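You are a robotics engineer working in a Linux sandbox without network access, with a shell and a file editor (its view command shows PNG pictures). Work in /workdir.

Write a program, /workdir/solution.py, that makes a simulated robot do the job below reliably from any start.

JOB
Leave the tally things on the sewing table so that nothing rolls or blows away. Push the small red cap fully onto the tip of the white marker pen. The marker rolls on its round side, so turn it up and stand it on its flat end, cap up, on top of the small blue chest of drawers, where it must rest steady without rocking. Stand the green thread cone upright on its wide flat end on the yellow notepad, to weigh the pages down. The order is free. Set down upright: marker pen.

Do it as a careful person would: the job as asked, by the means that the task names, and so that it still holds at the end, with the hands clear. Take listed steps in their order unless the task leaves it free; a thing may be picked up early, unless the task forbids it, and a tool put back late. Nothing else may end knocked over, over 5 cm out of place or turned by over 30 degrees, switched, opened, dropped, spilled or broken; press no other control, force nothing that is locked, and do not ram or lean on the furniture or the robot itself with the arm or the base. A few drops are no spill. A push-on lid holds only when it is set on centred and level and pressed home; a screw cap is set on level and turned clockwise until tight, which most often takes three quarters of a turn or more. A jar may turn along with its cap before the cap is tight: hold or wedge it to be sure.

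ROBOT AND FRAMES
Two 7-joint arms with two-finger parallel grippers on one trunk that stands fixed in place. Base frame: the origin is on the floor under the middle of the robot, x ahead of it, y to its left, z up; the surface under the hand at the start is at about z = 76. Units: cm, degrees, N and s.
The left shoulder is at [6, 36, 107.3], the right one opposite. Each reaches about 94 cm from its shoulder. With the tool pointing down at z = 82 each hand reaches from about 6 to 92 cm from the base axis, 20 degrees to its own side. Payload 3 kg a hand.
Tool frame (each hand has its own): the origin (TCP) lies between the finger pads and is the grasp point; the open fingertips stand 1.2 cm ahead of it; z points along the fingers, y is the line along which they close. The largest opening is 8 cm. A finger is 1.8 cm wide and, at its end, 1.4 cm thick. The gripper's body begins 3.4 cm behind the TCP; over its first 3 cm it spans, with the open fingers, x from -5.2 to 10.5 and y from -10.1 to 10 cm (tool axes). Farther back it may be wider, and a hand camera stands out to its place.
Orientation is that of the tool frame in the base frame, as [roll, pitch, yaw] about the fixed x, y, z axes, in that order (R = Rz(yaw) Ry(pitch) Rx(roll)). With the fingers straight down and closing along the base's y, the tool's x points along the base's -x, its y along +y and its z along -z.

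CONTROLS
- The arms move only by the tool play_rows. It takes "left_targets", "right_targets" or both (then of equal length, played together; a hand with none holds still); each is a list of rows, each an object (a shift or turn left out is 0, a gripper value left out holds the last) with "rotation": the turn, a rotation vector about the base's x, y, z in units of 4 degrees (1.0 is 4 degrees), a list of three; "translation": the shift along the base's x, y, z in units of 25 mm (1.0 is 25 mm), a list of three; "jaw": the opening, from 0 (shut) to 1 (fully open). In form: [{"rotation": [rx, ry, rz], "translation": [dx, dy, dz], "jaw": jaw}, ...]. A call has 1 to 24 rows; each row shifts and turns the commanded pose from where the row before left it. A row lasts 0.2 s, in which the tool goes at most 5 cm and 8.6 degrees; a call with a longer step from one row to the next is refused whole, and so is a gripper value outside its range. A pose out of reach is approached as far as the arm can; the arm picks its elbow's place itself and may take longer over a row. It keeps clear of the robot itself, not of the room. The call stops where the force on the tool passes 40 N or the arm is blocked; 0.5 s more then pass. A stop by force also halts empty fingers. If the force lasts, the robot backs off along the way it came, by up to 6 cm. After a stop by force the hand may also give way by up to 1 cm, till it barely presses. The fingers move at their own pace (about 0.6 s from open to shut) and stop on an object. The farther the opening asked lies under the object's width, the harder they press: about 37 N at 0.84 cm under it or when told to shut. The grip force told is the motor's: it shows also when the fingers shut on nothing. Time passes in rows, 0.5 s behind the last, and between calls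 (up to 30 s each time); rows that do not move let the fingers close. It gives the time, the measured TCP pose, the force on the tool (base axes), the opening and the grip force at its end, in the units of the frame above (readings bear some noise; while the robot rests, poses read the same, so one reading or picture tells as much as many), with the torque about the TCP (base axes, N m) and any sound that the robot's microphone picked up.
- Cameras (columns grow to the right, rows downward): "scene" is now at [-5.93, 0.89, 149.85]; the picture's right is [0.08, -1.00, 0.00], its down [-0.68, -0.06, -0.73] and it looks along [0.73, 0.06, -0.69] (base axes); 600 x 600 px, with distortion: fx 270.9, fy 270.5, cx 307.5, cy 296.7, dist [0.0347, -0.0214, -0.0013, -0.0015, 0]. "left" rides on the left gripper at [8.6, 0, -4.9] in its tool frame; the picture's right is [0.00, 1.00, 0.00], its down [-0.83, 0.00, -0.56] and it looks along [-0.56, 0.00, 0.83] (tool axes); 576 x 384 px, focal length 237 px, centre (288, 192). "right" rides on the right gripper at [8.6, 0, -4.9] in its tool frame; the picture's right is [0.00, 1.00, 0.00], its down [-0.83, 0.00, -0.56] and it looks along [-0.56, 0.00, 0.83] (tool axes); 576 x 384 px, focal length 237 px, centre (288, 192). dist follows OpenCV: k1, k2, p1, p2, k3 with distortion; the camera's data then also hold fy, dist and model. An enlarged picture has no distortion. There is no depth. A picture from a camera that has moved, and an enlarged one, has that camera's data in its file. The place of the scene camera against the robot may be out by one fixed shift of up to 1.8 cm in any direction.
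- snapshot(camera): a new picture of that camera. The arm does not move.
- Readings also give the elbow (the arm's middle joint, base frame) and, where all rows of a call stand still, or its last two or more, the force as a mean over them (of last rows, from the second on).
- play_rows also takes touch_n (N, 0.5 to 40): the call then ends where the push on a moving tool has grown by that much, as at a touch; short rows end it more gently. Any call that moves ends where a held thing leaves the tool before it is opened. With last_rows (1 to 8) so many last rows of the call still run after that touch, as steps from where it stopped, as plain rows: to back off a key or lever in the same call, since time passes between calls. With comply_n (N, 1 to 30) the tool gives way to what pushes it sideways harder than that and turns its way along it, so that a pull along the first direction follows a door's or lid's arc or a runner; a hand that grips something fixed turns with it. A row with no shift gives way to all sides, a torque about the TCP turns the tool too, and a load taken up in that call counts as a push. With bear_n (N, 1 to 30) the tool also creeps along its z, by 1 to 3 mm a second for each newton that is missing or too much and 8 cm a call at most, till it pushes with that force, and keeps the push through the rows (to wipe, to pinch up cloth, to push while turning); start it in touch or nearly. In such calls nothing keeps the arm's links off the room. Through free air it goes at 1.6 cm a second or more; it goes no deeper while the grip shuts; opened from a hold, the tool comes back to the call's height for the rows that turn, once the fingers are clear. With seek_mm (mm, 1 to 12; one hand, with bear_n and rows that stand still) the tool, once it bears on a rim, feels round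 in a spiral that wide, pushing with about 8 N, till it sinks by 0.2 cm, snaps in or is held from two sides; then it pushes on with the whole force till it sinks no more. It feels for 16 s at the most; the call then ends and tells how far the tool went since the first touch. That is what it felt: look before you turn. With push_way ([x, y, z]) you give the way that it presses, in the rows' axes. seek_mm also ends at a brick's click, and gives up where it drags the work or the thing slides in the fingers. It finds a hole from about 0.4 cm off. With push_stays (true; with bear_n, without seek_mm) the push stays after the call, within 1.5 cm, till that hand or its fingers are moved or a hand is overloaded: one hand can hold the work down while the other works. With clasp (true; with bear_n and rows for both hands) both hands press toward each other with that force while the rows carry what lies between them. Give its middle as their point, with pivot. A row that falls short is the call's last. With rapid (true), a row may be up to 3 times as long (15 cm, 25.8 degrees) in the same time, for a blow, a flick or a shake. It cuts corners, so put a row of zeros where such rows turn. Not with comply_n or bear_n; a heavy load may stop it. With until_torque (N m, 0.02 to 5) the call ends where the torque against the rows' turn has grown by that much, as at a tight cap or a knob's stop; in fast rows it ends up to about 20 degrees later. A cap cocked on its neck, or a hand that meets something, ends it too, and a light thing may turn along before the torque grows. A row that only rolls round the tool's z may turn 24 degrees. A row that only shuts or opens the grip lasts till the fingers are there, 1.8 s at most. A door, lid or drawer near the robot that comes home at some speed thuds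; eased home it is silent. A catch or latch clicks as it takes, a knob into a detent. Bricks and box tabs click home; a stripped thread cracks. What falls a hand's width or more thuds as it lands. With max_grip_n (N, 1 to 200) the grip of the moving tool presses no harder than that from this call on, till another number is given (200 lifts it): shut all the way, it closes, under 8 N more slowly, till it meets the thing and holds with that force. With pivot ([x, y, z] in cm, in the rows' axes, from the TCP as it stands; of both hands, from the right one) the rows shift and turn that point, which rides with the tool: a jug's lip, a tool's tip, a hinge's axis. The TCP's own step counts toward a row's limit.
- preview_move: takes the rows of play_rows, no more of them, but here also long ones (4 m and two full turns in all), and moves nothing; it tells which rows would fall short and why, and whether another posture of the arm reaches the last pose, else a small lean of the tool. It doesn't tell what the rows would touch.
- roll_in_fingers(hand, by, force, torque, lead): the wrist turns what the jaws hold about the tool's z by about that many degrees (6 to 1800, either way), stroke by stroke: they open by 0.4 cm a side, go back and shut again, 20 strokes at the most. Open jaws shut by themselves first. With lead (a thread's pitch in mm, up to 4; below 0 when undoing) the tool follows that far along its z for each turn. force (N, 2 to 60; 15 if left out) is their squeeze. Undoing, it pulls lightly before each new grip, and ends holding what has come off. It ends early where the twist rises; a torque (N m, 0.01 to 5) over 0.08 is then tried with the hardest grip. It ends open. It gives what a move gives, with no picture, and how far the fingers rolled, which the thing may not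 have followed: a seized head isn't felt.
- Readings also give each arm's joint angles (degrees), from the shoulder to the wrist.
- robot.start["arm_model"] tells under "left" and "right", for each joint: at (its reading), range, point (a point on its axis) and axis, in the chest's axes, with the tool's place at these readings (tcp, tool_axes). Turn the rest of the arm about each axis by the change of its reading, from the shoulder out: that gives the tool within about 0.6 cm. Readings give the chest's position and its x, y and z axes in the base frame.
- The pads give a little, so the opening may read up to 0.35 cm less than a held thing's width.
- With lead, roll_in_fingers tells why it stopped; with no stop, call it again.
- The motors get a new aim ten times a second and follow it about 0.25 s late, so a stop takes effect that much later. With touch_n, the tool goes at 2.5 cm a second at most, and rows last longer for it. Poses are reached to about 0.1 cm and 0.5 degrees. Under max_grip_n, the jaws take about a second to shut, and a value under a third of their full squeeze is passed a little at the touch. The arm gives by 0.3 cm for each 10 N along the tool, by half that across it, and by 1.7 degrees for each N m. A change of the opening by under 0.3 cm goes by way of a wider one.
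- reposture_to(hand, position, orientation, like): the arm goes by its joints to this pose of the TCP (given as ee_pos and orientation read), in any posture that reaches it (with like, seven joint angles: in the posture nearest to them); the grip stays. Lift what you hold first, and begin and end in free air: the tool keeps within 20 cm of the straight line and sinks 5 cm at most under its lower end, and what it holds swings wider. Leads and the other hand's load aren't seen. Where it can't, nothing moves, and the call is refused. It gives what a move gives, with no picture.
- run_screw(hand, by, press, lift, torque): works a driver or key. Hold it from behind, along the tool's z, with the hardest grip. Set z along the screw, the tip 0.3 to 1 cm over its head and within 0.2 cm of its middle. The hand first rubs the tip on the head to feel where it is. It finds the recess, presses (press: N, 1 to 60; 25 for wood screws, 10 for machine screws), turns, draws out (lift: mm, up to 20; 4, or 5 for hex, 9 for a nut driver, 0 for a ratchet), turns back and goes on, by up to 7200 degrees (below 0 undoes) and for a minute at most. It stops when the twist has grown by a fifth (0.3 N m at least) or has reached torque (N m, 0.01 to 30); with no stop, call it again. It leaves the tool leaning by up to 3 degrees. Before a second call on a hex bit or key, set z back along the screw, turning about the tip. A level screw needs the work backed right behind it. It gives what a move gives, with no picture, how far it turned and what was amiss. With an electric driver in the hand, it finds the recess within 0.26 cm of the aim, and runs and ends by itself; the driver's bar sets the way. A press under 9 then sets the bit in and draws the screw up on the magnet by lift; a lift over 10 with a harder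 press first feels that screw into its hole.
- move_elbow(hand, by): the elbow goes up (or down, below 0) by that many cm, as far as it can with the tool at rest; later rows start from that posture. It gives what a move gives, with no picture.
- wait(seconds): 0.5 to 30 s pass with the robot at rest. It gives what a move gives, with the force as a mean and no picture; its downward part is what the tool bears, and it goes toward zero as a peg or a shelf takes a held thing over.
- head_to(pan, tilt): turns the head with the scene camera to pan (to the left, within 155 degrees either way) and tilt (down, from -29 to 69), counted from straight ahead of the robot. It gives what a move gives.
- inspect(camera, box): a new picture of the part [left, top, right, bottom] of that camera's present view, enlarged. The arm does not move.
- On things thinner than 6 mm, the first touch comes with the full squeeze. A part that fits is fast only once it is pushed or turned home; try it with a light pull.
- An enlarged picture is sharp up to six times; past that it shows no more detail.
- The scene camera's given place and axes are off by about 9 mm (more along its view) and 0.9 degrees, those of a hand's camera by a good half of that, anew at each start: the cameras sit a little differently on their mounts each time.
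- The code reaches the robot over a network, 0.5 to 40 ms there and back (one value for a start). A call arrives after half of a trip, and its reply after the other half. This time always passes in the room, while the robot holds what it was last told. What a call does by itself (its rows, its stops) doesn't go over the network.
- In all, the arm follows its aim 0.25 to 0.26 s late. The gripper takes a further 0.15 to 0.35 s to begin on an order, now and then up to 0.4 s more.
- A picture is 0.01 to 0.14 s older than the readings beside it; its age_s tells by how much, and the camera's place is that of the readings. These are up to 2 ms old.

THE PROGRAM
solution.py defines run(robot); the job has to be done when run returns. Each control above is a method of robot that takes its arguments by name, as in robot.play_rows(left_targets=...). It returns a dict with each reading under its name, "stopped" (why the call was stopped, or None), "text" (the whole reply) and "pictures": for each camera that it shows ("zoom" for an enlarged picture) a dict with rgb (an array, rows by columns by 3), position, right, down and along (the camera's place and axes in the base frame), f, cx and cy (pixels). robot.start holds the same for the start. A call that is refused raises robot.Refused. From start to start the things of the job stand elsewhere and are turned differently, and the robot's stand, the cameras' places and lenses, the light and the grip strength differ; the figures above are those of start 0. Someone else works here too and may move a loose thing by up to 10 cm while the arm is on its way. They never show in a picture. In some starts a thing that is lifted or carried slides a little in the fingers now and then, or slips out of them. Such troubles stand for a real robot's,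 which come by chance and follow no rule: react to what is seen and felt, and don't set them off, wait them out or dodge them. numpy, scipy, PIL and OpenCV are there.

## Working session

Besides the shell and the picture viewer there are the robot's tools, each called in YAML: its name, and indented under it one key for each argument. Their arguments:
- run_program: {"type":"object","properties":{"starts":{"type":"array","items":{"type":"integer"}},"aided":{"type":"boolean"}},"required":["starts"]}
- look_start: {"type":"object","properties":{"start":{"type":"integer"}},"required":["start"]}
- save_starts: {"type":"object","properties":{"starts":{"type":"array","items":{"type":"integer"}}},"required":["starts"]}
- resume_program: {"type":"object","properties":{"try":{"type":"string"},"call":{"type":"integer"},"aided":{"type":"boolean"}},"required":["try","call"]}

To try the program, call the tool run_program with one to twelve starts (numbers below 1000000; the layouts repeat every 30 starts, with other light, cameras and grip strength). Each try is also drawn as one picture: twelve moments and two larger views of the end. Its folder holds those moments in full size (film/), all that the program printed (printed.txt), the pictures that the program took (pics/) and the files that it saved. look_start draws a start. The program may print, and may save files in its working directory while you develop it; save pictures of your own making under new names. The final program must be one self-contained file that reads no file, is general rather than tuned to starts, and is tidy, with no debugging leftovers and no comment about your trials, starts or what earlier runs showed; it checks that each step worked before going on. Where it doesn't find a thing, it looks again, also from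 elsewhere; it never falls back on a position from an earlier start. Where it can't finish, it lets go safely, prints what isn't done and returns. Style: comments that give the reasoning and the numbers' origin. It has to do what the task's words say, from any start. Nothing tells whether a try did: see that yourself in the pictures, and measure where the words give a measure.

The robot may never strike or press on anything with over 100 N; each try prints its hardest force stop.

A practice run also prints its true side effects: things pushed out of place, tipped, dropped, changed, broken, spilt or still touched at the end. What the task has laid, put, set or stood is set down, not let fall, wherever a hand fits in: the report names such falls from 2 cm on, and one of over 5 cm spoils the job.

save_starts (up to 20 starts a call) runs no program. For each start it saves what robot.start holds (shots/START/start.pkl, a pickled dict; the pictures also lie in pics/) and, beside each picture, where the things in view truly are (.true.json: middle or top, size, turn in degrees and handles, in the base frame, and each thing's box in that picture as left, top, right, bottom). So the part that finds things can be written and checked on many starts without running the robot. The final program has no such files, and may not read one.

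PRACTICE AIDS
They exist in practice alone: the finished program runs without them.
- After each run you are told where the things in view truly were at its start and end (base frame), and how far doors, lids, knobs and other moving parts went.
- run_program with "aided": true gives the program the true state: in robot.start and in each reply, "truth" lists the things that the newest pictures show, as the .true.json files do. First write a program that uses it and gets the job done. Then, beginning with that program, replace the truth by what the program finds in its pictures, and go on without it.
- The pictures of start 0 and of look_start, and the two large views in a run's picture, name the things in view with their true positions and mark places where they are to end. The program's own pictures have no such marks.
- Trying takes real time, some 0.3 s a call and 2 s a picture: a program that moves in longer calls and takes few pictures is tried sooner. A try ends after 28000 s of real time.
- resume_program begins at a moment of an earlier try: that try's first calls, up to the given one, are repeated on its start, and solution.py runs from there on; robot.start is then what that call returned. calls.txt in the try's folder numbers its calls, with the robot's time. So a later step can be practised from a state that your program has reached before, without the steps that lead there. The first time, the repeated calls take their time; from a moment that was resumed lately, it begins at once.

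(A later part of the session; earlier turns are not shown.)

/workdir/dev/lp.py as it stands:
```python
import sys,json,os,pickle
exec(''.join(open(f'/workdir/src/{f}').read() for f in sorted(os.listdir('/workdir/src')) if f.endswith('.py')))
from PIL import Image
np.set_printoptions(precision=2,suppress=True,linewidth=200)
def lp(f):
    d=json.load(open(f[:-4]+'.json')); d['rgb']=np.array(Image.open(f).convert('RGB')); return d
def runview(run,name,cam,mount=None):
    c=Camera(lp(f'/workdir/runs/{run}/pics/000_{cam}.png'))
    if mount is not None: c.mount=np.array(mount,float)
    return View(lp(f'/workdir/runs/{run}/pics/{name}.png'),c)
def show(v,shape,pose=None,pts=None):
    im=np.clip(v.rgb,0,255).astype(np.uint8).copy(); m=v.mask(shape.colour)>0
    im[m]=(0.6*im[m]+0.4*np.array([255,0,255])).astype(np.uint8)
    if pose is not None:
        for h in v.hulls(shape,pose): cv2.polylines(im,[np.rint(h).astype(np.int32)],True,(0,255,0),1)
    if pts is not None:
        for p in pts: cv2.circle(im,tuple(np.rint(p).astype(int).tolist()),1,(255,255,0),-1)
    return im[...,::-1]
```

```bash
cd /workdir && cat src/e_job.py
```

```text
# ---------------------------------------------------------------- the job

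HOVER = 3.0     # a carried thing's height over its floor: clears the pad by about 2 cm
LEAN = 17.0     # of the cap as it meets the marker's neck
OUT, DRAW = 0.2, 0.22
SPINS = range(0, 360, 15)
SLEWS = (0, -10, 10, -20, 20, -30, 30)      # at 30 degrees the open pads pass a marker by 0.6 cm


def righted(pose, place):
    """A nearly upright pose made quite upright by the least turn, with its foot at a place."""
    return shifted(swung(pose, UP, pose[:3, 3]), place - pose[:3, 3])


def approach(tool):
    """The poses of a pick: stand off, grip, lift."""
    return [backed_off(tool, 8), tool, shifted(tool, HOVER * UP)]


def placings(spots, grip):
    """Options for standing a held thing at some spots, turned any way: hover, set down, withdraw."""
    tools = [make_pose(spot, spin * UP) @ np.linalg.inv(grip) for spot in spots for spin in SPINS]
    return np.array([approach(tool)[::-1] for tool in tools]), np.zeros(len(tools))


class Job:
    """The steps of the job.  Each may be begun again after a setback, from the state it finds."""

    def __init__(self, robot):
        self.robot, self.room = robot, Room(robot)
        self.arm = self.room.arms[0]    # the one at work
        self.cap_home = False
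        self.taken = None               # the held thing's pose before it was lifted, and the tool's

    def use_arm(self, *shapes):
        """Chooses the arm that reaches some things best, and parks the other."""
        room = self.room
        room.find(*shapes)
        if not self.arm.load:
            self.arm = room.nearest_arm(*map(room.middle, shapes))
            room.park(room.arms[self.arm is room.arms[0]])
        return self.arm

    # ---- where things can go

    def placings_on(self, support, shape, grip):
        """Options for standing a held thing on the chest or the pad, the nearer its middle the better."""
        leeway = support.high[:2] - 5.5     # keeps even the cone's foot 2 cm from the edges
        offsets = np.array([(*(leeway * share * level(heading)[:2]), support.high[2])
                            for share, step in ((0, 360), (0.5, 45), (1, 45)) for heading in range(0, 360, step)])
        options, costs = placings(apply(self.room.poses[support], offsets), grip)
        costs += np.repeat(4 * np.linalg.norm(offsets[:, :2], axis=1), len(SPINS))
        return options, costs + self.room.red_backdrop(shape, options[:, 0], options[:, 0] @ grip)

    def cappings(self, grip):
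        """Options for putting the held cap on: stand off with the nib in view, hover, lean, push home."""
        marker = self.room.poses[MARKER]
        neck = apply(marker, NECK_TOP * UP)
        options, costs = placings([apply(marker, BARREL_TOP * UP)], grip)
        options = np.array([[away, shifted(home, 5 * UP), turned(shifted(home, 2.5 * UP), -LEAN * home[:3, 1], neck), home]
                            for _, home, away in options])
        return options, (costs + self.room.red_backdrop(MARKER, options[:, 0], [marker] * len(options))
                         + self.room.red_backdrop(CAP, options[:, 1], options[:, 1] @ grip))

    def spots_near(self, point):
        """The nearest places on the bare table, well within its edges, priced by their distance."""
        room = self.room
        spots = apply(room.table, list(itertools.product(range(9, 40, 4), range(-30, 31, 5), (0,))))
        spots = [spot for spot in spots if all(room.inset(spot, s) < -5 for s in (PAD, CHEST) if s in room.poses)]
        spots = np.array(sorted(spots, key=lambda spot: np.linalg.norm(spot - point))[:20])
        return spots, np.linalg.norm(spots - point, axis=1)

    def stands_on(self, shape, support):
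        pose = self.room.poses.get(shape)
        return pose is not None and stands(pose) and self.room.inset(pose[:3, 3], support) > shape.radius + 1

    # ---- taking hold

    def gripping(self, shape, pose, height, tilt):
        """The tool's pose for a grip on a thing at rest, with the pads side by side."""
        tool = pose @ tool_pose(height * UP, 0 if stands(pose) else heading_of(pose[2, :2]), tilt)
        # The fingertips stand up to 1.5 cm under the TCP, and must clear the floor.
        tool[2, 3] = max(tool[2, 3], (self.room.floor_under(shape, pose) or TABLE_Z) + 1.55)
        return tool

    def grasps(self, shape, height, tilt, slews=SLEWS):
        """Tool poses and prices for one grip: from all sides of a standing thing, and over a lying
        one slewed by some angles, which may keep the wide hand off the chest."""
        room, pose = self.room, self.room.poses[shape]
        tool = self.gripping(shape, pose, height, tilt)
        if tool[2, 2] > -0.1:
            return
        ends = apply(pose, np.outer((0, shape.length), UP))
        surroundings = room.rehearsals(self.arm, 0, touching=shape)[1]
        for yaw in SPINS if stands(pose) else slews:
            about = turned(np.eye(4), yaw * UP, tool[:3, 3])
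            if stands(pose):
                # A pad that meets the clip at a slant would spin the cap.
                to_clip = angle_between(abs((about @ tool)[:3, 1] @ pose[:3, :3]), (1, 0, 0))
                yield about @ tool, 10 * (shape is CAP and 10 < to_clip < 55)
            else:
                swing = (yaw + 90) % 180 - 90
                swung_ends = apply(turned(np.eye(4), swing * UP, tool[:3, 3]), ends)
                if swing == 0 or surroundings.distances(swung_ends).min() > 0.4:
                    yield about @ tool, abs(swing)

    def take(self, shape, grasps):
        """Grips a thing, once it is seen to keep still, at the best of some priced tool poses."""
        room, arm, planned = self.room, self.arm, self.room.poses[shape]
        tools, prices = zip(*grasps)
        tool = tools[room.go(arm, [approach(tool) for tool in tools], np.array(prices), shape)]
        room.confirm(arm, shape)
        self.robot.wait(seconds=1)
        room.confirm(arm, shape, 0.25)
        pose = room.poses[shape]
        if not stands(pose):
            tool = turned(tool, (heading_of(pose[:3, 2]) - heading_of(planned[:3, 2])) * UP, planned[:3, 3])
        tool = shifted(tool, pose[:3, 3] - planned[:3, 3])
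        arm.move(backed_off(tool, 7))
        touched = arm.feel(backed_off(tool, 1.2), 0.5, 4) or arm.feel(tool, 0.2, 4)
        if touched and np.linalg.norm(arm.pose[:3, 3] - tool[:3, 3]) > 0.5:
            raise Setback(f"the fingers met something on their way to the {shape.name}")
        if stands(pose) and room.snapshot(arm.side).overlap(shape, pose, expected=True) < 0.45:
            raise Setback(f"the {shape.name} is not between the fingers")
        arm.set_opening(0)
        if arm.opening < shape.radius:
            arm.set_opening(loose(2 * shape.radius))
            raise Setback(f"the fingers missed the {shape.name}")
        grip = np.linalg.inv(arm.pose) @ room.poses.pop(shape)
        arm.load, arm.grip = shape, swung(grip, grip[:3, 2] * (1, 0, 1), np.zeros(3))   # flat pads swing it square
        self.taken = arm.pose @ arm.grip, arm.pose

    def lift(self):
        self.arm.move(shifted(self.arm.pose, HOVER * UP), 0.5)

    def pick(self, shape, onward):
        """Lifts a thing by a grip that suits what is to follow; onward gives that grip's options."""
        room, arm = self.room, self.arm
        arm.set_opening(loose(2 * shape.radius))
        grasps = []
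        for height, tilt, price in shape.grips(room.poses[shape]):
            grip = np.linalg.inv(tool_pose(height * UP, 0, tilt))
            price += screen(*room.rehearsals(arm, arm.opening, shape, grip, MARKER), *onward(grip))[0].min()
            grasps += [(tool, price + extra) for tool, extra in self.grasps(shape, height, tilt)]
        try:
            self.take(shape, grasps)
        except NoWay:
            self.move_clear(shape)
            raise Setback(f"the {shape.name} was in an awkward place and had to be moved first") from None
        room.measure_load(arm, JUST_GRIPPED)
        self.lift()

    def move_clear(self, shape):
        """Takes a thing by any grip that there is room for, the more from above and the nearer its
        middle the better, and lays it where there is more.  If there is none, pushes it."""
        slews = SLEWS + tuple(slew + 180 for slew in SLEWS)
        grasps = [(tool, price + 2 * abs(height - shape.length / 2) + 30 * np.hypot(*tool[:2, 2]))
                  for height in np.linspace(1.2, shape.length - 1.2, 5) for tilt in range(-145, 46, 12)
                  for tool, price in self.grasps(shape, height, tilt, slews)]
        try:
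            self.take(shape, grasps)
        except NoWay:
            self.nudge(shape)
        else:
            self.lift()
            self.lay_down()

    def nudge(self, shape):
        """Pushes a thing towards open ground with the shut fingertips.

        Only a hand that stands square to the chest gets close to it, so all ways count from there.
        """
        room, arm, pose = self.room, self.arm, self.room.poses[shape]
        arm.set_opening(0)
        far, near = room.rehearsals(arm, 0, touching=shape)
        floor = room.floor_under(shape, pose) or TABLE_Z
        points = apply(pose, np.outer(np.linspace(shape.radius, shape.length - shape.radius, 3), UP))
        points[:, 2] = floor + 1.8      # for the TCP: the tips then pass 0.3 to 0.6 cm over the floor
        headings = heading_of(room.poses[CHEST][:3, 0]) + np.arange(0, 360, 15)
        hands = [tool_pose((0, 0, 0), heading, tilt) for heading in headings for tilt in (0, 28, -30, -55)]
        options, costs = [], []
        for way, length in itertools.product(map(level, headings[::2]), (3, 7)):
            track = points + np.linspace(1, length, 4)[:, None, None] * way
            if (near.distances(track).min() < 0.3 or near.edge_distance(track[-1]).min() < 5
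                    or room.floor_under(shape, shifted(pose, (length + 2) * way)) != floor):
                continue
            openness = near.distances(track[-1].mean(0) + 8 * UP).min()
            for point, aside in itertools.product(np.unique(points, axis=0), (-1, 0, 1)):
                starts = make_pose(point - (shape.radius + 2.5) * way + aside * np.cross(UP, way)) @ hands
                for start in starts[far.gaps(placed(starts, far.on_tool)).min(1) > 0]:
                    end = shifted(start, (length + 1) * way)
                    options.append([backed_off(start, 8), start, end, backed_off(end, 5)])
                    costs.append(8 * (10 - openness) + 5 * abs(aside))
        _, start, end, _ = options[room.go(arm, options, np.array(costs), shape)]
        if not arm.feel(start, 0.3, 3):
            arm.feel(end, 0.3, 4)
        arm.move(backed_off(arm.pose, 5), 1.0)

    # ---- letting go

    def let_go(self):
        """Opens the fingers and draws them back along their own line, past the thing."""
        arm = self.arm
        shape, arm.load = arm.load, None
        self.room.poses[shape] = arm.pose @ arm.grip
        arm.set_opening(loose(arm.opening))
        arm.move(backed_off(arm.pose, 8), 1.0)

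    def lay_down(self):
        """Sets the held thing on the bare table as it was taken, where it is easy to take again."""
        room, arm, shape = self.room, self.arm, self.arm.load
        pose, tool = self.taken
        middle = apply(pose, shape.length / 2 * UP)
        middle[2] = room.floor_under(shape, pose) or TABLE_Z
        spots, costs = self.spots_near(middle)
        moves = [make_pose(spot, yaw * UP) @ make_pose(-middle) for spot in spots for yaw in range(0, 360, 30)]
        again = self.gripping(shape, pose, *shape.grips(pose)[0][:2])
        ease = screen(*room.rehearsals(arm, loose(2 * shape.radius)),
                      np.array([approach(move @ again) for move in moves]), np.repeat(costs, 12))[0]
        move = moves[room.go(arm, [approach(move @ tool)[::-1] for move in moves], np.minimum(ease, 500))]
        arm.feel(shifted(move @ tool, -0.4 * UP), 0.2, 2)
        self.let_go()
        room.expect(shape, arm.side, room.snapshot(arm.side))

    def set_down(self, support):
        """Stands the held thing on the chest or the pad, lowering it until it touches."""
        room, arm, shape = self.room, self.arm, self.arm.load
        room.measure_load(arm)
        options, costs = self.placings_on(support, shape, arm.grip)
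        spot = (options[room.go(arm, options, costs), 1] @ arm.grip)[:3, 3]
        room.confirm(arm, support)
        for height in (HOVER, 1):
            room.measure_load(arm)
            self.hold_upright(spot + height * UP)
        self.lower_onto(spot)

    def hold_upright(self, place):
        arm = self.arm
        arm.move(righted(arm.pose @ arm.grip, place) @ np.linalg.inv(arm.grip), 1.0)

    def lower_onto(self, spot):
        """Lowers the held thing from 1 cm until it touches, lets go and sees that it stands."""
        room, arm, shape = self.room, self.arm, self.arm.load
        touched = arm.feel(shifted(arm.pose, -2.2 * UP), 0.15, 2)
        if not touched or (arm.pose @ arm.grip)[2, 3] > spot[2] + 0.8:
            raise Setback(f"the {shape.name} did not touch down where it should")
        self.leave_standing(spot)

    def leave_standing(self, spot):
        room, arm, shape = self.room, self.arm, self.arm.load
        self.let_go()
        room.poses[shape] = righted(room.poses[shape], spot)
        room.expect(shape, arm.side, room.snapshot(arm.side))

    def stand_on(self, shape, support, landmark):
        """Stands a thing on the chest or the pad; the camera is first calibrated on a landmark."""
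        room, arm = self.room, self.use_arm(shape, support)
        if arm.load not in (None, shape):
            self.lay_down()
        if not arm.load:
            room.calibrate(arm, landmark)
            room.examine(arm, support)
            self.pick(shape, lambda grip: self.placings_on(support, shape, grip))
        self.set_down(support)
        if not self.stands_on(shape, support):
            raise Setback(f"the {shape.name} does not stand on the {support.name}")

    # ---- the cap

    def hook_cap(self):
        """Works the cap's mouth over the marker's neck; says if it is on.

        The bore is only 0.2 mm wider than the flat-topped neck, finer than the arm can aim.  So
        the cap comes down leaning, draws its low rim against the neck, which centres the two,
        and is then righted step by step while it sinks.
        """
        arm = self.arm
        neck = apply(self.room.poses[MARKER], NECK_TOP * UP)
        upright = righted(arm.pose @ arm.grip, neck)
        low_side = unit(np.cross(UP, arm.pose[:3, 1]))

        def tool(height, lean=0.0, offset=0.0):
            cap = turned(upright, lean * np.cross(UP, low_side), neck)
            return shifted(cap, height * UP + offset * low_side) @ np.linalg.inv(arm.grip)

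        def height():
            return (arm.pose @ arm.grip)[2, 3] - neck[2]

        arm.move(tool(1.4), 1.0)
        if arm.feel(tool(0.35), 0.15, 1.5):     # the nib, 0.9 cm long, should enter untouched
            return False
        arm.slide(tool(0.35, LEAN, OUT), 1.5)
        arm.feel(tool(-0.3, LEAN, OUT), 0.05, 1.5)
        rim = height()
        arm.slide(tool(rim + 0.08, LEAN, OUT), 0.1)
        arm.slide(tool(rim + 0.08, LEAN, -DRAW), 0.1)
        arm.feel(tool(rim - 0.4, LEAN, -DRAW), 0.05, 1.5)
        for lean, offset in ((LEAN * 2 / 3, -DRAW), (LEAN / 3, -0.77 * DRAW), (0, -0.36 * DRAW)):
            arm.slide(tool(height() + 0.03, lean, offset), 1.0)
            arm.feel(tool(height() - 0.3, lean, offset), 0.05, 1.5)
        arm.slide(tool(height()), 0.1)
        return arm.feel(tool(-3.0), 0.12, 4) and height() < -0.3

    def press_cap(self):
        """Pushes the cap home, where it snaps at about 12 N; says if that was heard."""
        for force in (18, 28, 32):
            self.arm.feel(shifted(self.arm.pose, -3.0 * UP), 0.15, force)
            if "snap" in "".join(self.arm.heard):
                return True
        return False

    def put_cap_on(self):
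        """Pushes the cap onto the marker, which stands on the chest."""
        room, arm = self.room, self.use_arm(MARKER, CHEST)
        if not arm.load:
            room.calibrate(arm, CAP)
            room.examine(arm, CAP)
            self.pick(CAP, self.cappings)
        room.measure_load(arm)
        room.go(arm, *self.cappings(arm.grip), MARKER)
        for _ in range(3):
            room.measure_load(arm)
            room.confirm(arm, MARKER)
            away, hover = arm.pose, shifted(backed_off(arm.pose, -8), 5 * UP)
            arm.move(hover)
            room.measure_load(arm)
            arm.heard.clear()
            if self.hook_cap():
                break
            arm.slide(shifted(arm.pose, (hover[2, 3] - arm.pose[2, 3]) * UP), 0.5)
            arm.move(hover)
            arm.move(away)
        else:
            raise Setback("the cap does not go on")
        self.cap_home = self.press_cap()
        room.things = [CHEST, PAD, CONE, PEN]
        arm.load, arm.grip = PEN, arm.grip @ make_pose(-BARREL_TOP * UP)
        self.release_pen(room.poses.pop(MARKER)[:3, 3])

    def release_pen(self, spot):
        """Lets go of the capped marker, after setting it down anew if it leans.

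        A cap that has swivelled in the fingers pushes the marker's foot aside, and at a lean of
        8 degrees the marker would topple.
        """
        arm = self.arm
        self.room.measure_load(arm)
        if angle_between((arm.pose @ arm.grip)[:3, 2], UP) < 3:
            self.leave_standing(spot)
        else:
            arm.move(shifted(arm.pose, UP), 0.3)
            self.room.measure_load(arm)
            self.hold_upright(spot + UP)
            self.lower_onto(spot)

    # ---- the two halves of the job

    def ensure(self, shape, support, landmark):
        """Stands a thing on its support, unless a fresh look shows that it is there."""
        self.room.find(shape, support, landmark)
        if self.stands_on(shape, support) and not self.arm.load:
            self.room.examine(self.use_arm(shape, support), shape)
        if not self.stands_on(shape, support):
            self.stand_on(shape, support, landmark)

    def weigh_down_pad(self):
        self.ensure(CONE, PAD, CONE)

    def cap_and_stand_marker(self):
        if PEN in self.room.things:
            self.ensure(PEN, CHEST, PEN)
        else:
            self.ensure(MARKER, CHEST, CAP)
            self.put_cap_on()

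    def free_hand(self):
        """Lays down what is held; if there is no way to, lowers it where it is until it touches."""
        with contextlib.suppress(Setback):
            if self.arm.load:
                self.lay_down()
        with contextlib.suppress(Setback):
            if self.arm.load:
                self.arm.feel(shifted(self.arm.pose, (TABLE_Z - self.arm.pose[2, 3]) * UP), 0.3, 2)
                self.let_go()

    def persist(self, step):
        """Begins a step again after each setback, 15 times at the most; says if it was done."""
        room, stuck = self.room, 0
        for attempt in range(15):
            room.restlessness = 3 * attempt
            try:
                step()
                return True
            except (Setback, self.robot.Refused) as setback:
                print(f"Trying again: {setback}")
                stuck = stuck + 1 if self.arm.load else 0
                if stuck > 2 or isinstance(setback, NoWay):
                    self.free_hand()
                with contextlib.suppress(Setback):
                    if self.arm.load:
                        room.shift_load(self.arm)
                if not self.arm.load:
                    room.withdraw(self.arm)
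        self.free_hand()
        return False


def run(robot):
    job = Job(robot)
    steps = {"the cone on the notepad": job.weigh_down_pad, "the capped marker on the chest": job.cap_and_stand_marker}
    for _ in range(2):      # the second round looks whether both still hold, and mends what does not
        undone = [name for name, step in steps.items() if not job.persist(step)]
    with contextlib.suppress(Setback):
        job.room.park(job.arm)
    print("Not done: " + "; ".join(undone) if undone else "Done.")
```

```bash
cd /workdir && cat dev/trace.py; cat dev/inhand.py; cat dev/exp_hook.py; cat dev/ev.sh dev/tr.sh; ls dev runs
```

```text
# ---- development tracing
import time as _time, builtins as _b
np.set_printoptions(precision=2, suppress=True, linewidth=200)
_INJECT = {}
_state = {"n": 0, "truth": {}, "t": 0, "f": None, "t0": _time.time()}
_N = {"chest": "small parts chest", "pad": "tally pad", "cone": "green thread cone", "cap": "marker cap", "marker": "marker pen", "capped marker": "marker pen"}
def _fmt(p): return f"{p[:3,3]} z{p[:3,2]} h{heading_of(p[:3,0]):.0f}"
def _wrap(cls, name, after):
    f = getattr(cls, name)
    def g(self, *a, **k):
        t = _time.time(); r = f(self, *a, **k); after(self, r, _time.time() - t, *a, **k); return r
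    setattr(cls, name, g)
def _log(*a):
    if _state["f"]: _b.print(f"[{_state['n']} {_state['t']:.0f}s]", *a, file=_state["f"], flush=True)
def print(*a): _log("PRINT", *a)
def _tr(shape, pose):
    t = _state["truth"].get(_N[shape.name])
    if not t: return ""
    c = apply(pose, UP * (shape.length or shape.high[2]) / 2)
    return f"| err {c - t['centre']} true tilt {t.get('tilt')} yaw {t.get('yaw')}"
def _sight(s, r, dt, shape, name, wide):
    _log("sight", shape.name, name, None if r is None else f"{_fmt(s.poses[shape])} iou {r.overlap(shape, s.poses[shape]):.2f} seen {r.share_seen(shape, s.poses[shape]):.2f} {_tr(shape, s.poses[shape])}")
_wrap(Room, "sight", _sight)
_wrap(Job, "nudge", lambda s, r, dt, *a: _log("PRINT nudged"))
_wrap(Job, "move_clear", lambda s, r, dt, *a: _log("PRINT moved clear"))
_wrap(Room, "go", lambda s, r, dt, arm, *a, **k: _log("go", arm.side, _fmt(arm.pose), np.round(arm.joints), f"{dt:.1f}s"))
_wrap(Room, "calibrate", lambda s, r, dt, arm, shape: _log("mount", s.cameras[arm.side].mount))
def _load(s, r, dt, arm, *a):
    p = arm.pose @ arm.grip; v = _state["view"]
    _log("load", arm.load.name, _fmt(arm.grip), "tilt", round(angle_between(p[:3, 2], UP), 1), "open", arm.opening, f"iou {v.overlap(arm.load, p, True):.2f}", _tr(arm.load, p))
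_wrap(Room, "measure_load", _load)
_wrap(Room, "close_up", lambda s, r, dt, *a: _state.update(view=r))
def _feel(s, r, dt, goal, pace, force):
    if force == 1.5: _state["hook"].append(round(float((s.pose @ s.grip)[2, 3] - _state["job"].room.poses[MARKER][2, 3] - NECK_TOP), 2))
    elif force != 2.5 or r: _log("PRINT carry stop" if force == 2.5 else "feel", force, r, s.pose[:3, 3], "goal", goal[:3, 3], "F", s.force, np.round(s.joints))
_wrap(Arm, "feel", _feel)
def _hook(s, r, dt):
    _log("PRINT hook", r, _state["hook"]); _state["hook"] = []
_wrap(Job, "hook_cap", _hook)
_wrap(Job, "__init__", lambda s, r, dt, robot: _state.update(job=s, hook=[], drop=None, drops=0, rng=np.random.default_rng(int(abs(robot.start["pictures"]["left"]["rgb"].sum())))))
def _take(s, r, dt, shape, grasps):
    _log("PRINT take", shape.name, s.arm.side, f"grip {180 - angle_between(s.arm.grip[:3, 2], UP):.0f}", "open", s.arm.opening)
    hit = _state["rng"].random() < _INJECT.get(shape.name, 0) and _state["drops"] < 4
    _state["drop"] = _state["rng"].uniform(4, 24 if shape is CONE else 36) if hit else None
_wrap(Job, "take", _take)
def _lost(s, r, dt, *a):
    if _state.pop("lost", None):
        T = np.linalg.inv(s.table)
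        _log("PRINT landed", [(sh.name, np.round(apply(T, apply(p, sh.length / 2 * UP))).tolist(), "up" if stands(p) else round(heading_of(T[:3, :3] @ p[:3, 2]))) for sh, p in s.poses.items() if sh.name == _state["what"]], "chest", np.round(apply(T, s.poses[CHEST][:3, 3])[:2]))
_wrap(Room, "find", _lost)
class _Robot:
    def __init__(s, robot): s._r = robot; s.start = robot.start; s.Refused = robot.Refused; s.note(robot.start, "start")
    def note(s, r, name):
        for t in [t for t in r.get("truth") or [] if t["name"] in _N.values()]:
            old = _state["truth"].get(t["name"])
            held = [a.load.name for a in _state.get("arms", []) if a.load]
            if old and np.linalg.norm(np.subtract(old["centre"], t["centre"])) > 1.0 and t["name"] not in [_N[h] for h in held]:
                _log("TRUTH moved", t["name"], old["centre"], t["centre"], old.get("yaw"), t.get("yaw"), t.get("tilt"), name)
            _state["truth"][t["name"]] = t
    def __getattr__(s, name):
        f = getattr(s._r, name)
        def g(**k):
            arm = _state["job"].arm if "job" in _state else None
            if name == "play_rows" and k.get("touch_n") == 2.5 and _state["drop"] is not None:
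                key = f"{arm.side}_targets"; rows = k[key]; step = 2.5 * np.linalg.norm(rows[0]["translation"])
                if step * len(rows) < _state["drop"]: _state["drop"] -= step * len(rows)
                else:
                    n = max(1, int(_state["drop"] / step)); _state["drop"] = None; _state["drops"] += 1
                    f(**{key: rows[:n]}); _state["n"] += 2
                    if arm.load is CONE:
                        ax = arm.pose[:3, 1] * _state["rng"].choice((-1, 1)); f(**{key: [{"rotation": ax.tolist()}] * 8}); _state["n"] += 1
                    f(**{key: [{"jaw": 1 if arm.load is CONE else (arm.opening + 0.5) / 8}] * 3})
                    k = {key: [{"jaw": 0}]}; _log("PRINT injected drop")
            r = f(**k); _state["n"] += name != "preview_move"; _state["t"] = r.get("time", _state["t"]); s.note(r, name)
            if arm and arm.load and name == "play_rows" and r[f"{arm.side}_opening"] < arm.load.radius:
                _state.update(lost=True, what=arm.load.name)
                _log("PRINT lost at", np.round(apply(np.linalg.inv(_state["job"].room.table), r[f"{arm.side}_ee_pos"])), "tilt", round(angle_between(Rotation.from_euler("xyz", r[f"{arm.side}_orientation"], degrees=True).apply(arm.grip[:3, 2]), UP)))
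            for l in r.get("text", "").split("\n"):
                if l.startswith("heard"): _log(l)
            if r.get("stopped") and "as much as was asked" not in r["stopped"]: _log("STOP", r["stopped"])
            return r
        return g
_wrap(Room, "__init__", lambda s, r, dt, robot: _state.update(arms=s.arms))
_run = run
def run(robot):
    _state["f"] = open("trace.txt", "w")
    _run(_Robot(robot))
    _log("END real", round(_time.time() - _state["t0"]))
exec(open('/workdir/dev/lp.py').read())
sys.path.insert(0,'/workdir/dev'); import pic as _pic
def tool_of(view):
    cam=np.eye(4); cam[:3,:3]=np.transpose([[0,1,0],unit([-0.829,0,-0.559]),unit([-0.559,0,0.829])]); cam[:3,3]=CAMERA_PLACE
    return view.reported@np.linalg.inv(cam)
def get(run,call,mount,opening,cam='left'):
    m=_pic.pics(run)[0]; f=m[max(k for k in m if k<=call)]
    c=Camera(lp(f'/workdir/runs/{run}/pics/000_{cam}.png')); c.mount=np.array(mount,float)
    v=View(lp(f),c); tool=tool_of(v)
    return View(lp(f),c,placed(tool[None],tool_balls(opening))[0]),tool
def grip_of(foot,axis,spin=0):
    return make_pose(foot,(0,heading_of(np.array(axis)[::-2]),0))@make_pose(turn=spin*UP)
def mount_of(run):
    import re
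    l=[l for l in open(f'/workdir/runs/{run}/trace.txt') if 'mount' in l][-1]
    return [float(x) for x in l.split('mount')[1].strip(' []\n').split()]
import re,glob
SH={'cap':CAP,'marker':MARKER,'cone':CONE,'capped marker':PEN}
def vec(s): return np.array([float(x) for x in s.split()])
def grip_from(foot,axis,h):
    best=min((grip_of(foot,axis,s) for s in range(0,360,2)),key=lambda g:abs((heading_of(g[:3,0])-h+180)%360-180)); return best
def loads(run):
    m=_pic.pics(run)[0]; mounts={}; prev=None; last=None
    for l in open(f'/workdir/runs/{run}/trace.txt'):
        n=int(l[1:].split()[0])
        if ' sight ' in l:
            g=re.search(r' (left|right) ',l); last=g and g.group(1) or last
        if ' mount ' in l: mounts[last]=vec(l.split('mount')[1].strip(' []\n'))
        if 'PRINT take' in l: side=re.search(r' (left|right) ',l).group(1); prev=None
        g=re.search(r'load (.*?) \[(.*?)\] z\[(.*?)\] h(-?\d+) tilt (\S+) open (\S+) iou (\S+) (?:\| err \[(.*?)\] true tilt (\S+))?',l)
        if not g: continue
        sh=SH[g.group(1)]; grip=grip_from(vec(g.group(2)),vec(g.group(3)),int(g.group(4)))
        if prev is not None and side in mounts:
            v,tool=get(run,n,mounts[side],float(g.group(6)),side)
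            true=None if not g.group(8) else (apply(tool@grip,sh.length/2*UP)-vec(g.group(8)),float(g.group(9)))
            yield dict(run=run,n=n,shape=sh,view=v,tool=tool,prev=prev,grip=grip,true=true,iou=float(g.group(7)))
        prev=grip
def pads_of(tool,grip):
    foot,axis=grip[:3,3],grip[:3,2]
    return tool@make_pose(foot-(foot@axis)*axis,(0,heading_of(axis[::-2]),0))

_SIDE = None
def _run(robot):
    global OUT, DRAW
    job = Job(robot); room = job.room
    job.persist(lambda: job.ensure(MARKER, CHEST, CAP))
    side = _SIDE if _SIDE is not None else room.middle(CHEST)[1] < 13
    def get():
        arm = job.use_arm(MARKER, CHEST, CAP); room.examine(arm, CAP); job.pick(CAP, job.cappings)
    job.persist(get); arm = job.arm
    if side:
        arm.slide(shifted(turned(arm.pose, 35 * arm.pose[:3, 1], (arm.pose @ arm.grip)[:3, 3]), -2.0 * UP), 1.0)
        arm.load = None; arm.set_opening(6); room.withdraw(arm); job.persist(get)
    room.go(arm, *job.cappings(arm.grip), MARKER)
    feel = Arm.feel
    def short(s, goal, pace, force):
        if force == 4: feel(s, shifted(goal, 1.8 * UP), pace, 1.5); return True
        return feel(s, goal, pace, force)
    for e, sd in ((0, 0), (-0.25, 0), (0.25, 0), (0, 0.25), (0, -0.25), (-0.45, 0), (0.45, 0)):
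        for OUT, DRAW in ((0.2, 0.22), (0.42, 0.38)):
            room.measure_load(arm); room.confirm(arm, MARKER)
            away, hover = arm.pose, shifted(backed_off(arm.pose, -8), 5 * UP)
            arm.move(hover); room.measure_load(arm)
            low = unit(np.cross(UP, arm.pose[:3, 1])); true = room.poses[MARKER]
            room.poses[MARKER] = shifted(true, e * low + sd * np.cross(UP, low))
            _log("PRINT test", e, sd, OUT, "marker", true[:2, 3], "grip", arm.grip[:3, 3], arm.grip[:3, 2])
            Arm.feel = short; job.hook_cap(); Arm.feel = feel
            room.poses[MARKER] = true
            arm.slide(shifted(arm.pose, (hover[2, 3] - arm.pose[2, 3]) * UP), 0.5); arm.move(hover); arm.move(away)
#!/bin/bash
# short event list of the runs from a number on
cd /workdir/runs; for d in $(ls -d */ | awk -F_ -v a=$1 -v b=${2:-9999} '$1>=a && $1<=b'); do echo "== $d"; grep -E "PRINT|TRUTH|STOP|END" $d/trace.txt | grep -v "held thing left" | sed -E 's/ +/ /g; s/\[ /[/g; s/ \]/]/g; s/PRINT //; s/Trying again: /! /; s/\.0\b//g' | cut -c1-${W:-150}; done
#!/bin/bash
# trace of one run between two call numbers
awk -v a=$2 -v b=$3 '{n=substr($1,2)+0} n>=a && n<=b' /workdir/runs/$1/trace.txt | sed -E 's/ +/ /g; s/\[ /[/g; s/ \]/]/g' | cut -c1-${W:-190}
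dev:
base.py
build.sh
cam.py
drops.py
ed.py
ev.sh
exp_hook.py
inhand.py
kin.py
lp.py
mont.py
pic.py
sim.py
t.py
t1.py
t2.py
t3.py
t4.py
t5.py
t6.py
tr.sh
trace.py
tv.py
why.py

runs:
002_start1
004_start0
005_start0
006_start0
007_start0
008_start0
009_start0
010_start0
011_start0
012_start0
013_start0
014_start0
015_start0
016_start1
016_start2
016_start3
016_start4
016_start5
016_start6
017_start6
018_start1
018_start14
018_start2
018_start3
018_start5
018_start6
019_start11
019_start14
019_start19
019_start22
019_start26
019_start5
019_start7
019_start8
020_start10
020_start12
020_start13
020_start15
020_start16
020_start9
021_start47
021_start48
021_start50
021_start51
021_start53
021_start54
021_start55
021_start57
021_start58
021_start59
022_start59
023_start47
023_start50
023_start53
023_start54
024_start47
025_start47
```

```bash
cd /workdir && grep -E "load cap|PRINT (test|hook|take)" runs/023_start50/trace.txt | sed -E 's/ +/ /g; s/\[ /[/g; s/ \]/]/g' | cut -c1-170 | head -70
```

```text
[35 48s] PRINT take marker left grip 78 open 1.63
[69 95s] PRINT take cap left grip 20 open 1.7
[71 95s] load cap [1.27 -0.15 3.28] z[-0.35 0. -0.94] h-141 tilt 0.1 open 1.7 iou 0.98 | err [-0.09 0.07 0.1] true tilt 0 yaw -179.0
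[75 113s] load cap [1.29 -0.15 3.26] z[-0.35 0. -0.94] h-139 tilt 0.5 open 1.7 iou 0.97 | err [-0.14 0. 0.06] true tilt 1 yaw -160.0
[80 116s] load cap [1.28 -0.16 3.25] z[-0.34 0. -0.94] h-133 tilt 0.0 open 1.7 iou 0.92 | err [-0.16 0.05 0.04] true tilt 1 yaw -159.0
[80 116s] PRINT test 0 0 0.2 marker [77.27 14.97] grip [1.28 -0.16 3.25] [-0.34 0. -0.94]
[95 136s] PRINT hook False [0.31, 0.04, 0.23, 0.21, 0.12, 0.05, 0.04]
[100 140s] load cap [1.31 -0.16 3.27] z[-0.35 0. -0.94] h-134 tilt 0.6 open 1.7 iou 0.97 | err [-0.1 -0.01 0.03] true tilt 1 yaw -160.0
[105 143s] load cap [1.28 -0.15 3.27] z[-0.35 -0. -0.94] h-133 tilt 0.5 open 1.7 iou 0.93 | err [-0.13 0.05 0.02] true tilt 1 yaw -160.0
[105 143s] PRINT test 0 0 0.42 marker [77.29 14.94] grip [1.28 -0.15 3.27] [-0.35 -0. -0.94]
[120 167s] PRINT hook True [0.22, -0.01, -0.1, -0.25, -0.41, -0.71, -1.32]
[125 172s] load cap [1.3 -0.15 3.22] z[-0.35 0. -0.94] h-135 tilt 1.0 open 1.7 iou 0.97 | err [-0.14 0.02 0.01] true tilt 1 yaw -159.0
[132 175s] load cap [1.19 -0.14 3.42] z[-0.34 -0. -0.94] h-132 tilt 0.2 open 1.7 iou 0.93 | err [0.03 0.01 -0.02] true tilt 1 yaw -159.0
[132 175s] PRINT test -0.25 0 0.2 marker [77.11 14.84] grip [1.19 -0.14 3.42] [-0.34 -0. -0.94]
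[147 202s] PRINT hook True [0.41, -0.12, -0.22, -0.39, -0.52, -0.75, -1.13]
[152 206s] load cap [1.29 -0.18 3.25] z[-0.36 -0. -0.93] h-133 tilt 1.4 open 1.7 iou 0.97 | err [-0.15 0.05 0.07] true tilt 1 yaw -159.0
[157 209s] load cap [1.3 -0.15 3.28] z[-0.35 0. -0.94] h-134 tilt 1.2 open 1.7 iou 0.91 | err [-0.13 0.03 0.07] true tilt 1 yaw -159.0
[157 209s] PRINT test -0.25 0 0.42 marker [77.11 14.78] grip [1.3 -0.15 3.28] [-0.35 0. -0.94]
[172 233s] PRINT hook True [0.39, -0.08, -0.12, -0.21, -0.38, -0.68, -1.29]
[177 238s] load cap [1.28 -0.16 3.28] z[-0.35 0. -0.94] h-134 tilt 1.2 open 1.7 iou 0.97 | err [-0.15 0.05 0.07] true tilt 1 yaw -159.0
[182 240s] load cap [1.28 -0.16 3.27] z[-0.34 0. -0.94] h-133 tilt 0.8 open 1.7 iou 0.91 | err [-0.11 0.04 0.08] true tilt 1 yaw -159.0
[182 240s] PRINT test 0.25 0 0.2 marker [77.33 14.58] grip [1.28 -0.16 3.27] [-0.34 0. -0.94]
[197 264s] PRINT hook True [0.44, -0.05, -0.17, -0.32, -0.62, -0.93, -1.15]
[202 269s] load cap [1.46 -0.14 3.13] z[-0.44 0. -0.9] h-132 tilt 7.4 open 1.7 iou 0.94 | err [-0.09 0.04 0.12] true tilt 1 yaw -158.0
[209 272s] load cap [1.53 -0.15 3.13] z[-0.47 0. -0.88] h-132 tilt 8.9 open 1.7 iou 0.89 | err [-0.06 -0.02 0.07] true tilt 1 yaw -158.0
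[209 272s] PRINT test 0.25 0 0.42 marker [77.17 14.68] grip [1.53 -0.15 3.13] [-0.47 0. -0.88]
[224 300s] PRINT hook True [0.3, -0.12, -0.13, -0.15, -0.22, -0.32, -0.91]
[229 305s] load cap [1.52 -0.15 3.14] z[-0.5 0. -0.87] h-131 tilt 10.7 open 1.69 iou 0.97 | err [0.02 -0.07 -0.01] true tilt 1 yaw -157.0
[236 308s] load cap [2.05 -0.18 2.89] z[-0.58 0. -0.82] h-104 tilt 16.2 open 1.69 iou 0.86 | err [-0.29 0.13 0.] true tilt 1 yaw -156.0
[236 308s] PRINT test 0 0.25 0.2 marker [78.34 13.79] grip [2.05 -0.18 2.89] [-0.58 0. -0.82]
[238 315s] PRINT hook False [0.98]
[245 320s] load cap [1.57 -0.16 3.12] z[-0.5 0. -0.87] h-91 tilt 11.0 open 1.65 iou 0.87 | err [-0.14 -0.05 0.02] true tilt 1 yaw -156.0
[253 327s] load cap [1.96 -0.16 2.92] z[-0.57 0. -0.82] h-89 tilt 15.7 open 1.65 iou 0.85 | err [-0.26 0.05 0.02] true tilt 1 yaw -155.0
[253 327s] PRINT test 0 0.25 0.42 marker [78.34 13.73] grip [1.96 -0.16 2.92] [-0.57 0. -0.82]
[255 335s] PRINT hook False [1.04]
[262 339s] load cap [1.59 -0.17 3.13] z[-0.5 0. -0.86] h-85 tilt 11.3 open 1.64 iou 0.87 | err [-0.09 -0.02 0.05] true tilt 2 yaw -155.0
[269 345s] load cap [1.81 -0.17 3.01] z[-0.54 0. -0.84] h-85 tilt 13.6 open 1.64 iou 0.84 | err [-0.25 0.05 0.06] true tilt 2 yaw -154.0
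[269 345s] PRINT test 0 -0.25 0.2 marker [78.33 13.79] grip [1.81 -0.17 3.01] [-0.54 0. -0.84]
[271 352s] PRINT hook False [1.01]
[278 357s] load cap [1.27 -0.2 3.21] z[-0.34 -0. -0.94] h-85 tilt 1.1 open 1.66 iou 0.89 | err [-0.17 0.05 0.04] true tilt 2 yaw -153.0
[285 363s] load cap [1.71 -0.18 3.03] z[-0.46 -0. -0.89] h-87 tilt 8.3 open 1.62 iou 0.85 | err [-0.34 0.06 0.12] true tilt 2 yaw -153.0
[285 363s] PRINT test 0 -0.25 0.42 marker [78.34 13.75] grip [1.71 -0.18 3.03] [-0.46 -0. -0.89]
[287 369s] PRINT hook False [1.02]
[294 374s] load cap [1.56 -0.14 3.13] z[-0.47 -0. -0.88] h-85 tilt 9.2 open 1.62 iou 0.87 | err [-0.09 0.01 0.08] true tilt 2 yaw -153.0
[301 379s] load cap [1.84 -0.16 2.99] z[-0.52 0. -0.85] h-85 tilt 12.2 open 1.62 iou 0.84 | err [-0.25 0.1 0.1] true tilt 2 yaw -152.0
[301 379s] PRINT test -0.45 0 0.2 marker [78.33 13.79] grip [1.84 -0.16 2.99] [-0.52 0. -0.85]
[316 408s] PRINT hook True [0.26, -0.31, -0.58, -0.92, -1.24, -1.44, -1.05]
[323 413s] load cap [1.55 -0.17 3.1] z[-0.47 -0. -0.88] h-85 tilt 8.9 open 1.62 iou 0.85 | err [-0.15 -0.04 0.09] true tilt 2 yaw -152.0
[331 421s] load cap [1.76 -0.18 3.] z[-0.51 -0. -0.86] h-85 tilt 11.5 open 1.62 iou 0.84 | err [-0.19 0.06 0.14] true tilt 2 yaw -152.0
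[331 421s] PRINT test -0.45 0 0.42 marker [78.35 13.75] grip [1.76 -0.18 3.] [-0.51 -0. -0.86]
[333 429s] PRINT hook False [1.02]
[340 433s] load cap [1.79 -0.16 3.04] z[-0.51 -0. -0.86] h-85 tilt 12.1 open 1.62 iou 0.85 | err [-0.26 0.11 0.01] true tilt 2 yaw -152.0
[347 439s] load cap [1.87 -0.16 3.01] z[-0.53 0. -0.85] h-85 tilt 13.2 open 1.62 iou 0.83 | err [-0.31 0.12 0.02] true tilt 2 yaw -151.0
[347 439s] PRINT test 0.45 0 0.2 marker [78.35 13.78] grip [1.87 -0.16 3.01] [-0.53 0. -0.85]
[362 464s] PRINT hook False [0.33, 0.03, 0.14, 0.12, 0.14, 0.09, 0.09]
[369 468s] load cap [2.04 -0.16 2.91] z[-0.56 -0. -0.83] h-88 tilt 15.7 open 1.62 iou 0.84 | err [-0.34 0.21 0.07] true tilt 2 yaw -151.0
[376 475s] load cap [2.08 -0.14 2.89] z[-0.57 0. -0.82] h-89 tilt 16.3 open 1.62 iou 0.82 | err [-0.33 0.17 0.08] true tilt 2 yaw -151.0
[376 475s] PRINT test 0.45 0 0.42 marker [78.38 13.77] grip [2.08 -0.14 2.89] [-0.57 0. -0.82]
[378 483s] PRINT hook False [0.93]
```

```bash
cd /workdir && cat dev/lp.py dev/pic.py dev/mont.py dev/ed.py; for r in runs/021_*; do echo $r; grep -E "load cap " $r/trace.txt | sed -E 's/ +/ /g; s/\[ /[/g; s/ \]/]/g' | cut -c1-110 | head -5; done
```

```text
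import sys,json,os,pickle
exec(''.join(open(f'/workdir/src/{f}').read() for f in sorted(os.listdir('/workdir/src')) if f.endswith('.py')))
from PIL import Image
np.set_printoptions(precision=2,suppress=True,linewidth=200)
def lp(f):
    d=json.load(open(f[:-4]+'.json')); d['rgb']=np.array(Image.open(f).convert('RGB')); return d
def runview(run,name,cam,mount=None):
    c=Camera(lp(f'/workdir/runs/{run}/pics/000_{cam}.png'))
    if mount is not None: c.mount=np.array(mount,float)
    return View(lp(f'/workdir/runs/{run}/pics/{name}.png'),c)
def show(v,shape,pose=None,pts=None):
    im=np.clip(v.rgb,0,255).astype(np.uint8).copy(); m=v.mask(shape.colour)>0
    im[m]=(0.6*im[m]+0.4*np.array([255,0,255])).astype(np.uint8)
    if pose is not None:
        for h in v.hulls(shape,pose): cv2.polylines(im,[np.rint(h).astype(np.int32)],True,(0,255,0),1)
    if pts is not None:
        for p in pts: cv2.circle(im,tuple(np.rint(p).astype(int).tolist()),1,(255,255,0),-1)
    return im[...,::-1]
# picture file for a call number (snapshot/inspect calls), by counting
import sys,glob,os
def pics(run):
    calls=[l.split() for l in open(f'/workdir/runs/{run}/calls.txt')]
    fs=sorted(f for f in glob.glob(f'/workdir/runs/{run}/pics/*.png') if not os.path.basename(f).startswith('000'))
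    fs.sort(key=lambda f:int(os.path.basename(f).split('_')[0]))
    want=[int(c[0]) for c in calls if c[3] in('snapshot','inspect','head_to')]
    return dict(zip(want,fs)),len(want),len(fs)
if __name__=='__main__':
    out=[]
    for a in sys.argv[1:]:
        run,ns=a.split(':'); m,nw,nf=pics(run)
        if nw!=nf: print('count differs',run,nw,nf,file=sys.stderr)
        out+=[m[max(k for k in m if k<=int(n))] for n in ns.split(',')]
    print(' '.join(out))
import sys
from PIL import Image
out,cols,w=sys.argv[1],int(sys.argv[2]),int(sys.argv[3]); fs=sys.argv[4:]
ims=[Image.open(f).convert('RGB') for f in fs]
ims=[m.resize((w,int(m.height*w/m.width)),Image.LANCZOS) for m in ims]
rows=[ims[i:i+cols] for i in range(0,len(ims),cols)]
W=Image.new('RGB',(cols*w,sum(max(m.height for m in r) for r in rows))); y=0
for r in rows:
    for i,m in enumerate(r): W.paste(m,(i*w,y))
    y+=max(m.height for m in r)
W.save(out)
def sub(path, old, new):
    s=open(path).read(); assert s.count(old)==1,(path,old,s.count(old)); open(path,'w').write(s.replace(old,new))
def between(path, a, b, new):
    s=open(path).read(); assert s.count(a)==1,(a,s.count(a)); i=s.index(a); j=s.index(b,i) if b else len(s); open(path,'w').write(s[:i]+new+s[j:])
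A,B,C,D,E=['/workdir/src/'+f for f in ('a_head.py','b_vision.py','c_motion.py','d_room.py','e_job.py')]
runs/021_start47
[114 131s] load cap [1.03 0.11 3.36] z[-0.35 -0. -0.94] h-92 tilt 0.1 open 2.07 iou 0.98 
[117 133s] load cap [1.12 0.14 3.37] z[-0.38 0. -0.92] h-92 tilt 2.1 open 2.07 iou 0.98 
[123 150s] load cap [1.09 0.24 3.33] z[-0.38 -0. -0.93] h-95 tilt 0.4 open 2.07 iou 0.97 
runs/021_start48
[223 272s] load cap [1.23 -0.01 3.23] z[-0.34 0. -0.94] h164 tilt 0.3 open 1.68 iou 0.98 
[226 274s] load cap [1.24 0.01 3.26] z[-0.34 0. -0.94] h165 tilt 0.3 open 1.68 iou 0.99 
[252 308s] load cap [-2.62 -0.1 0.95] z[0.99 -0. -0.17] h92 tilt 90.1 open 1.6 iou 0.98 
[255 310s] load cap [-2.74 -0.12 0.94] z[0.99 -0. -0.15] h92 tilt 91.0 open 1.6 iou 0.98 
[262 329s] load cap [-2.72 0. 0.71] z[1. -0. -0.07] h91 tilt 5.5 open 1.58 iou 0.92 
runs/021_start50
[122 146s] load cap [1.13 0. 3.41] z[-0.34 0. -0.94] h-92 tilt 0.1 open 2.1 iou 0.96 
[125 148s] load cap [1.18 0.01 3.36] z[-0.36 -0. -0.93] h-91 tilt 0.9 open 2.1 iou 0.96 
[132 166s] load cap [1.15 -0.01 3.3] z[-0.36 0. -0.93] h-89 tilt 0.3 open 2.1 iou 0.91 
runs/021_start51
[212 286s] load cap [1.31 0.21 3.25] z[-0.34 0. -0.94] h-105 tilt 0.2 open 2.1 iou 0.94 
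[215 288s] load cap [1.2 0.24 3.3] z[-0.32 0. -0.95] h-105 tilt 1.7 open 2.1 iou 0.94 
[221 305s] load cap [1.3 0.26 3.26] z[-0.34 -0. -0.94] h-105 tilt 1.6 open 2.1 iou 0.91 
runs/021_start53
[116 125s] load cap [1.1 0.16 3.58] z[-0.34 0. -0.94] h-93 tilt 0.0 open 2.1 iou 0.97 
[119 127s] load cap [1.09 0.16 3.56] z[-0.34 0. -0.94] h-91 tilt 0.3 open 2.1 iou 0.96 
[125 143s] load cap [1.25 0.18 3.38] z[-0.39 -0. -0.92] h-88 tilt 2.9 open 2.1 iou 0.95 
runs/021_start54
[114 126s] load cap [1.21 0.25 3.29] z[-0.34 -0. -0.94] h-92 tilt 0.2 open 2.13 iou 0.98 
[117 128s] load cap [1.23 0.28 3.33] z[-0.34 -0. -0.94] h-91 tilt 0.4 open 2.13 iou 0.98 
[123 145s] load cap [1.24 0.26 3.28] z[-0.33 0. -0.94] h-88 tilt 0.4 open 2.13 iou 0.98 
runs/021_start55
[134 151s] load cap [0.96 0.09 3.41] z[-0.34 -0. -0.94] h-92 tilt 0.1 open 2.12 iou 0.97 
[137 153s] load cap [1.02 0.08 3.33] z[-0.37 -0. -0.93] h-92 tilt 2.3 open 2.12 iou 0.98 
[143 170s] load cap [1.13 0.07 3.26] z[-0.39 0. -0.92] h-90 tilt 0.8 open 2.12 iou 0.98 
runs/021_start57
[151 159s] load cap [0.95 0.32 3.57] z[-0.35 0. -0.94] h-91 tilt 0.3 open 2.1 iou 0.97 
[154 162s] load cap [1.22 0.34 3.75] z[-0.39 0. -0.92] h-89 tilt 2.8 open 2.09 iou 0.96 
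[160 178s] load cap [1.26 0.32 3.94] z[-0.39 0. -0.92] h-88 tilt 0.2 open 2.09 iou 0.96 
runs/021_start58
[155 167s] load cap [1.29 0.22 3.17] z[-0.34 0. -0.94] h-91 tilt 0.0 open 2.1 iou 0.98 
[158 170s] load cap [1.2 0.18 3.21] z[-0.31 0. -0.95] h-90 tilt 1.8 open 2.1 iou 0.98 
[165 186s] load cap [1.27 0.18 3.17] z[-0.33 0. -0.95] h-92 tilt 0.7 open 2.1 iou 0.97 
runs/021_start59
[120 140s] load cap [1.1 0.2 3.33] z[-0.35 0. -0.94] h-92 tilt 0.3 open 2.12 iou 0.98 
[123 142s] load cap [1.33 0.22 4.04] z[-0.34 -0. -0.94] h-93 tilt 0.7 open 2.09 iou 0.97 
[129 159s] load cap [1.32 0.2 4.37] z[-0.32 0. -0.95] h-93 tilt 1.1 open 2.07 iou 0.95 
```

```bash
cd /workdir && python3 dev/mont.py /tmp/m.png 3 520 $(python3 dev/pic.py 023_start50:71,182,202,209,236,278)
```

```text
(no output)
```

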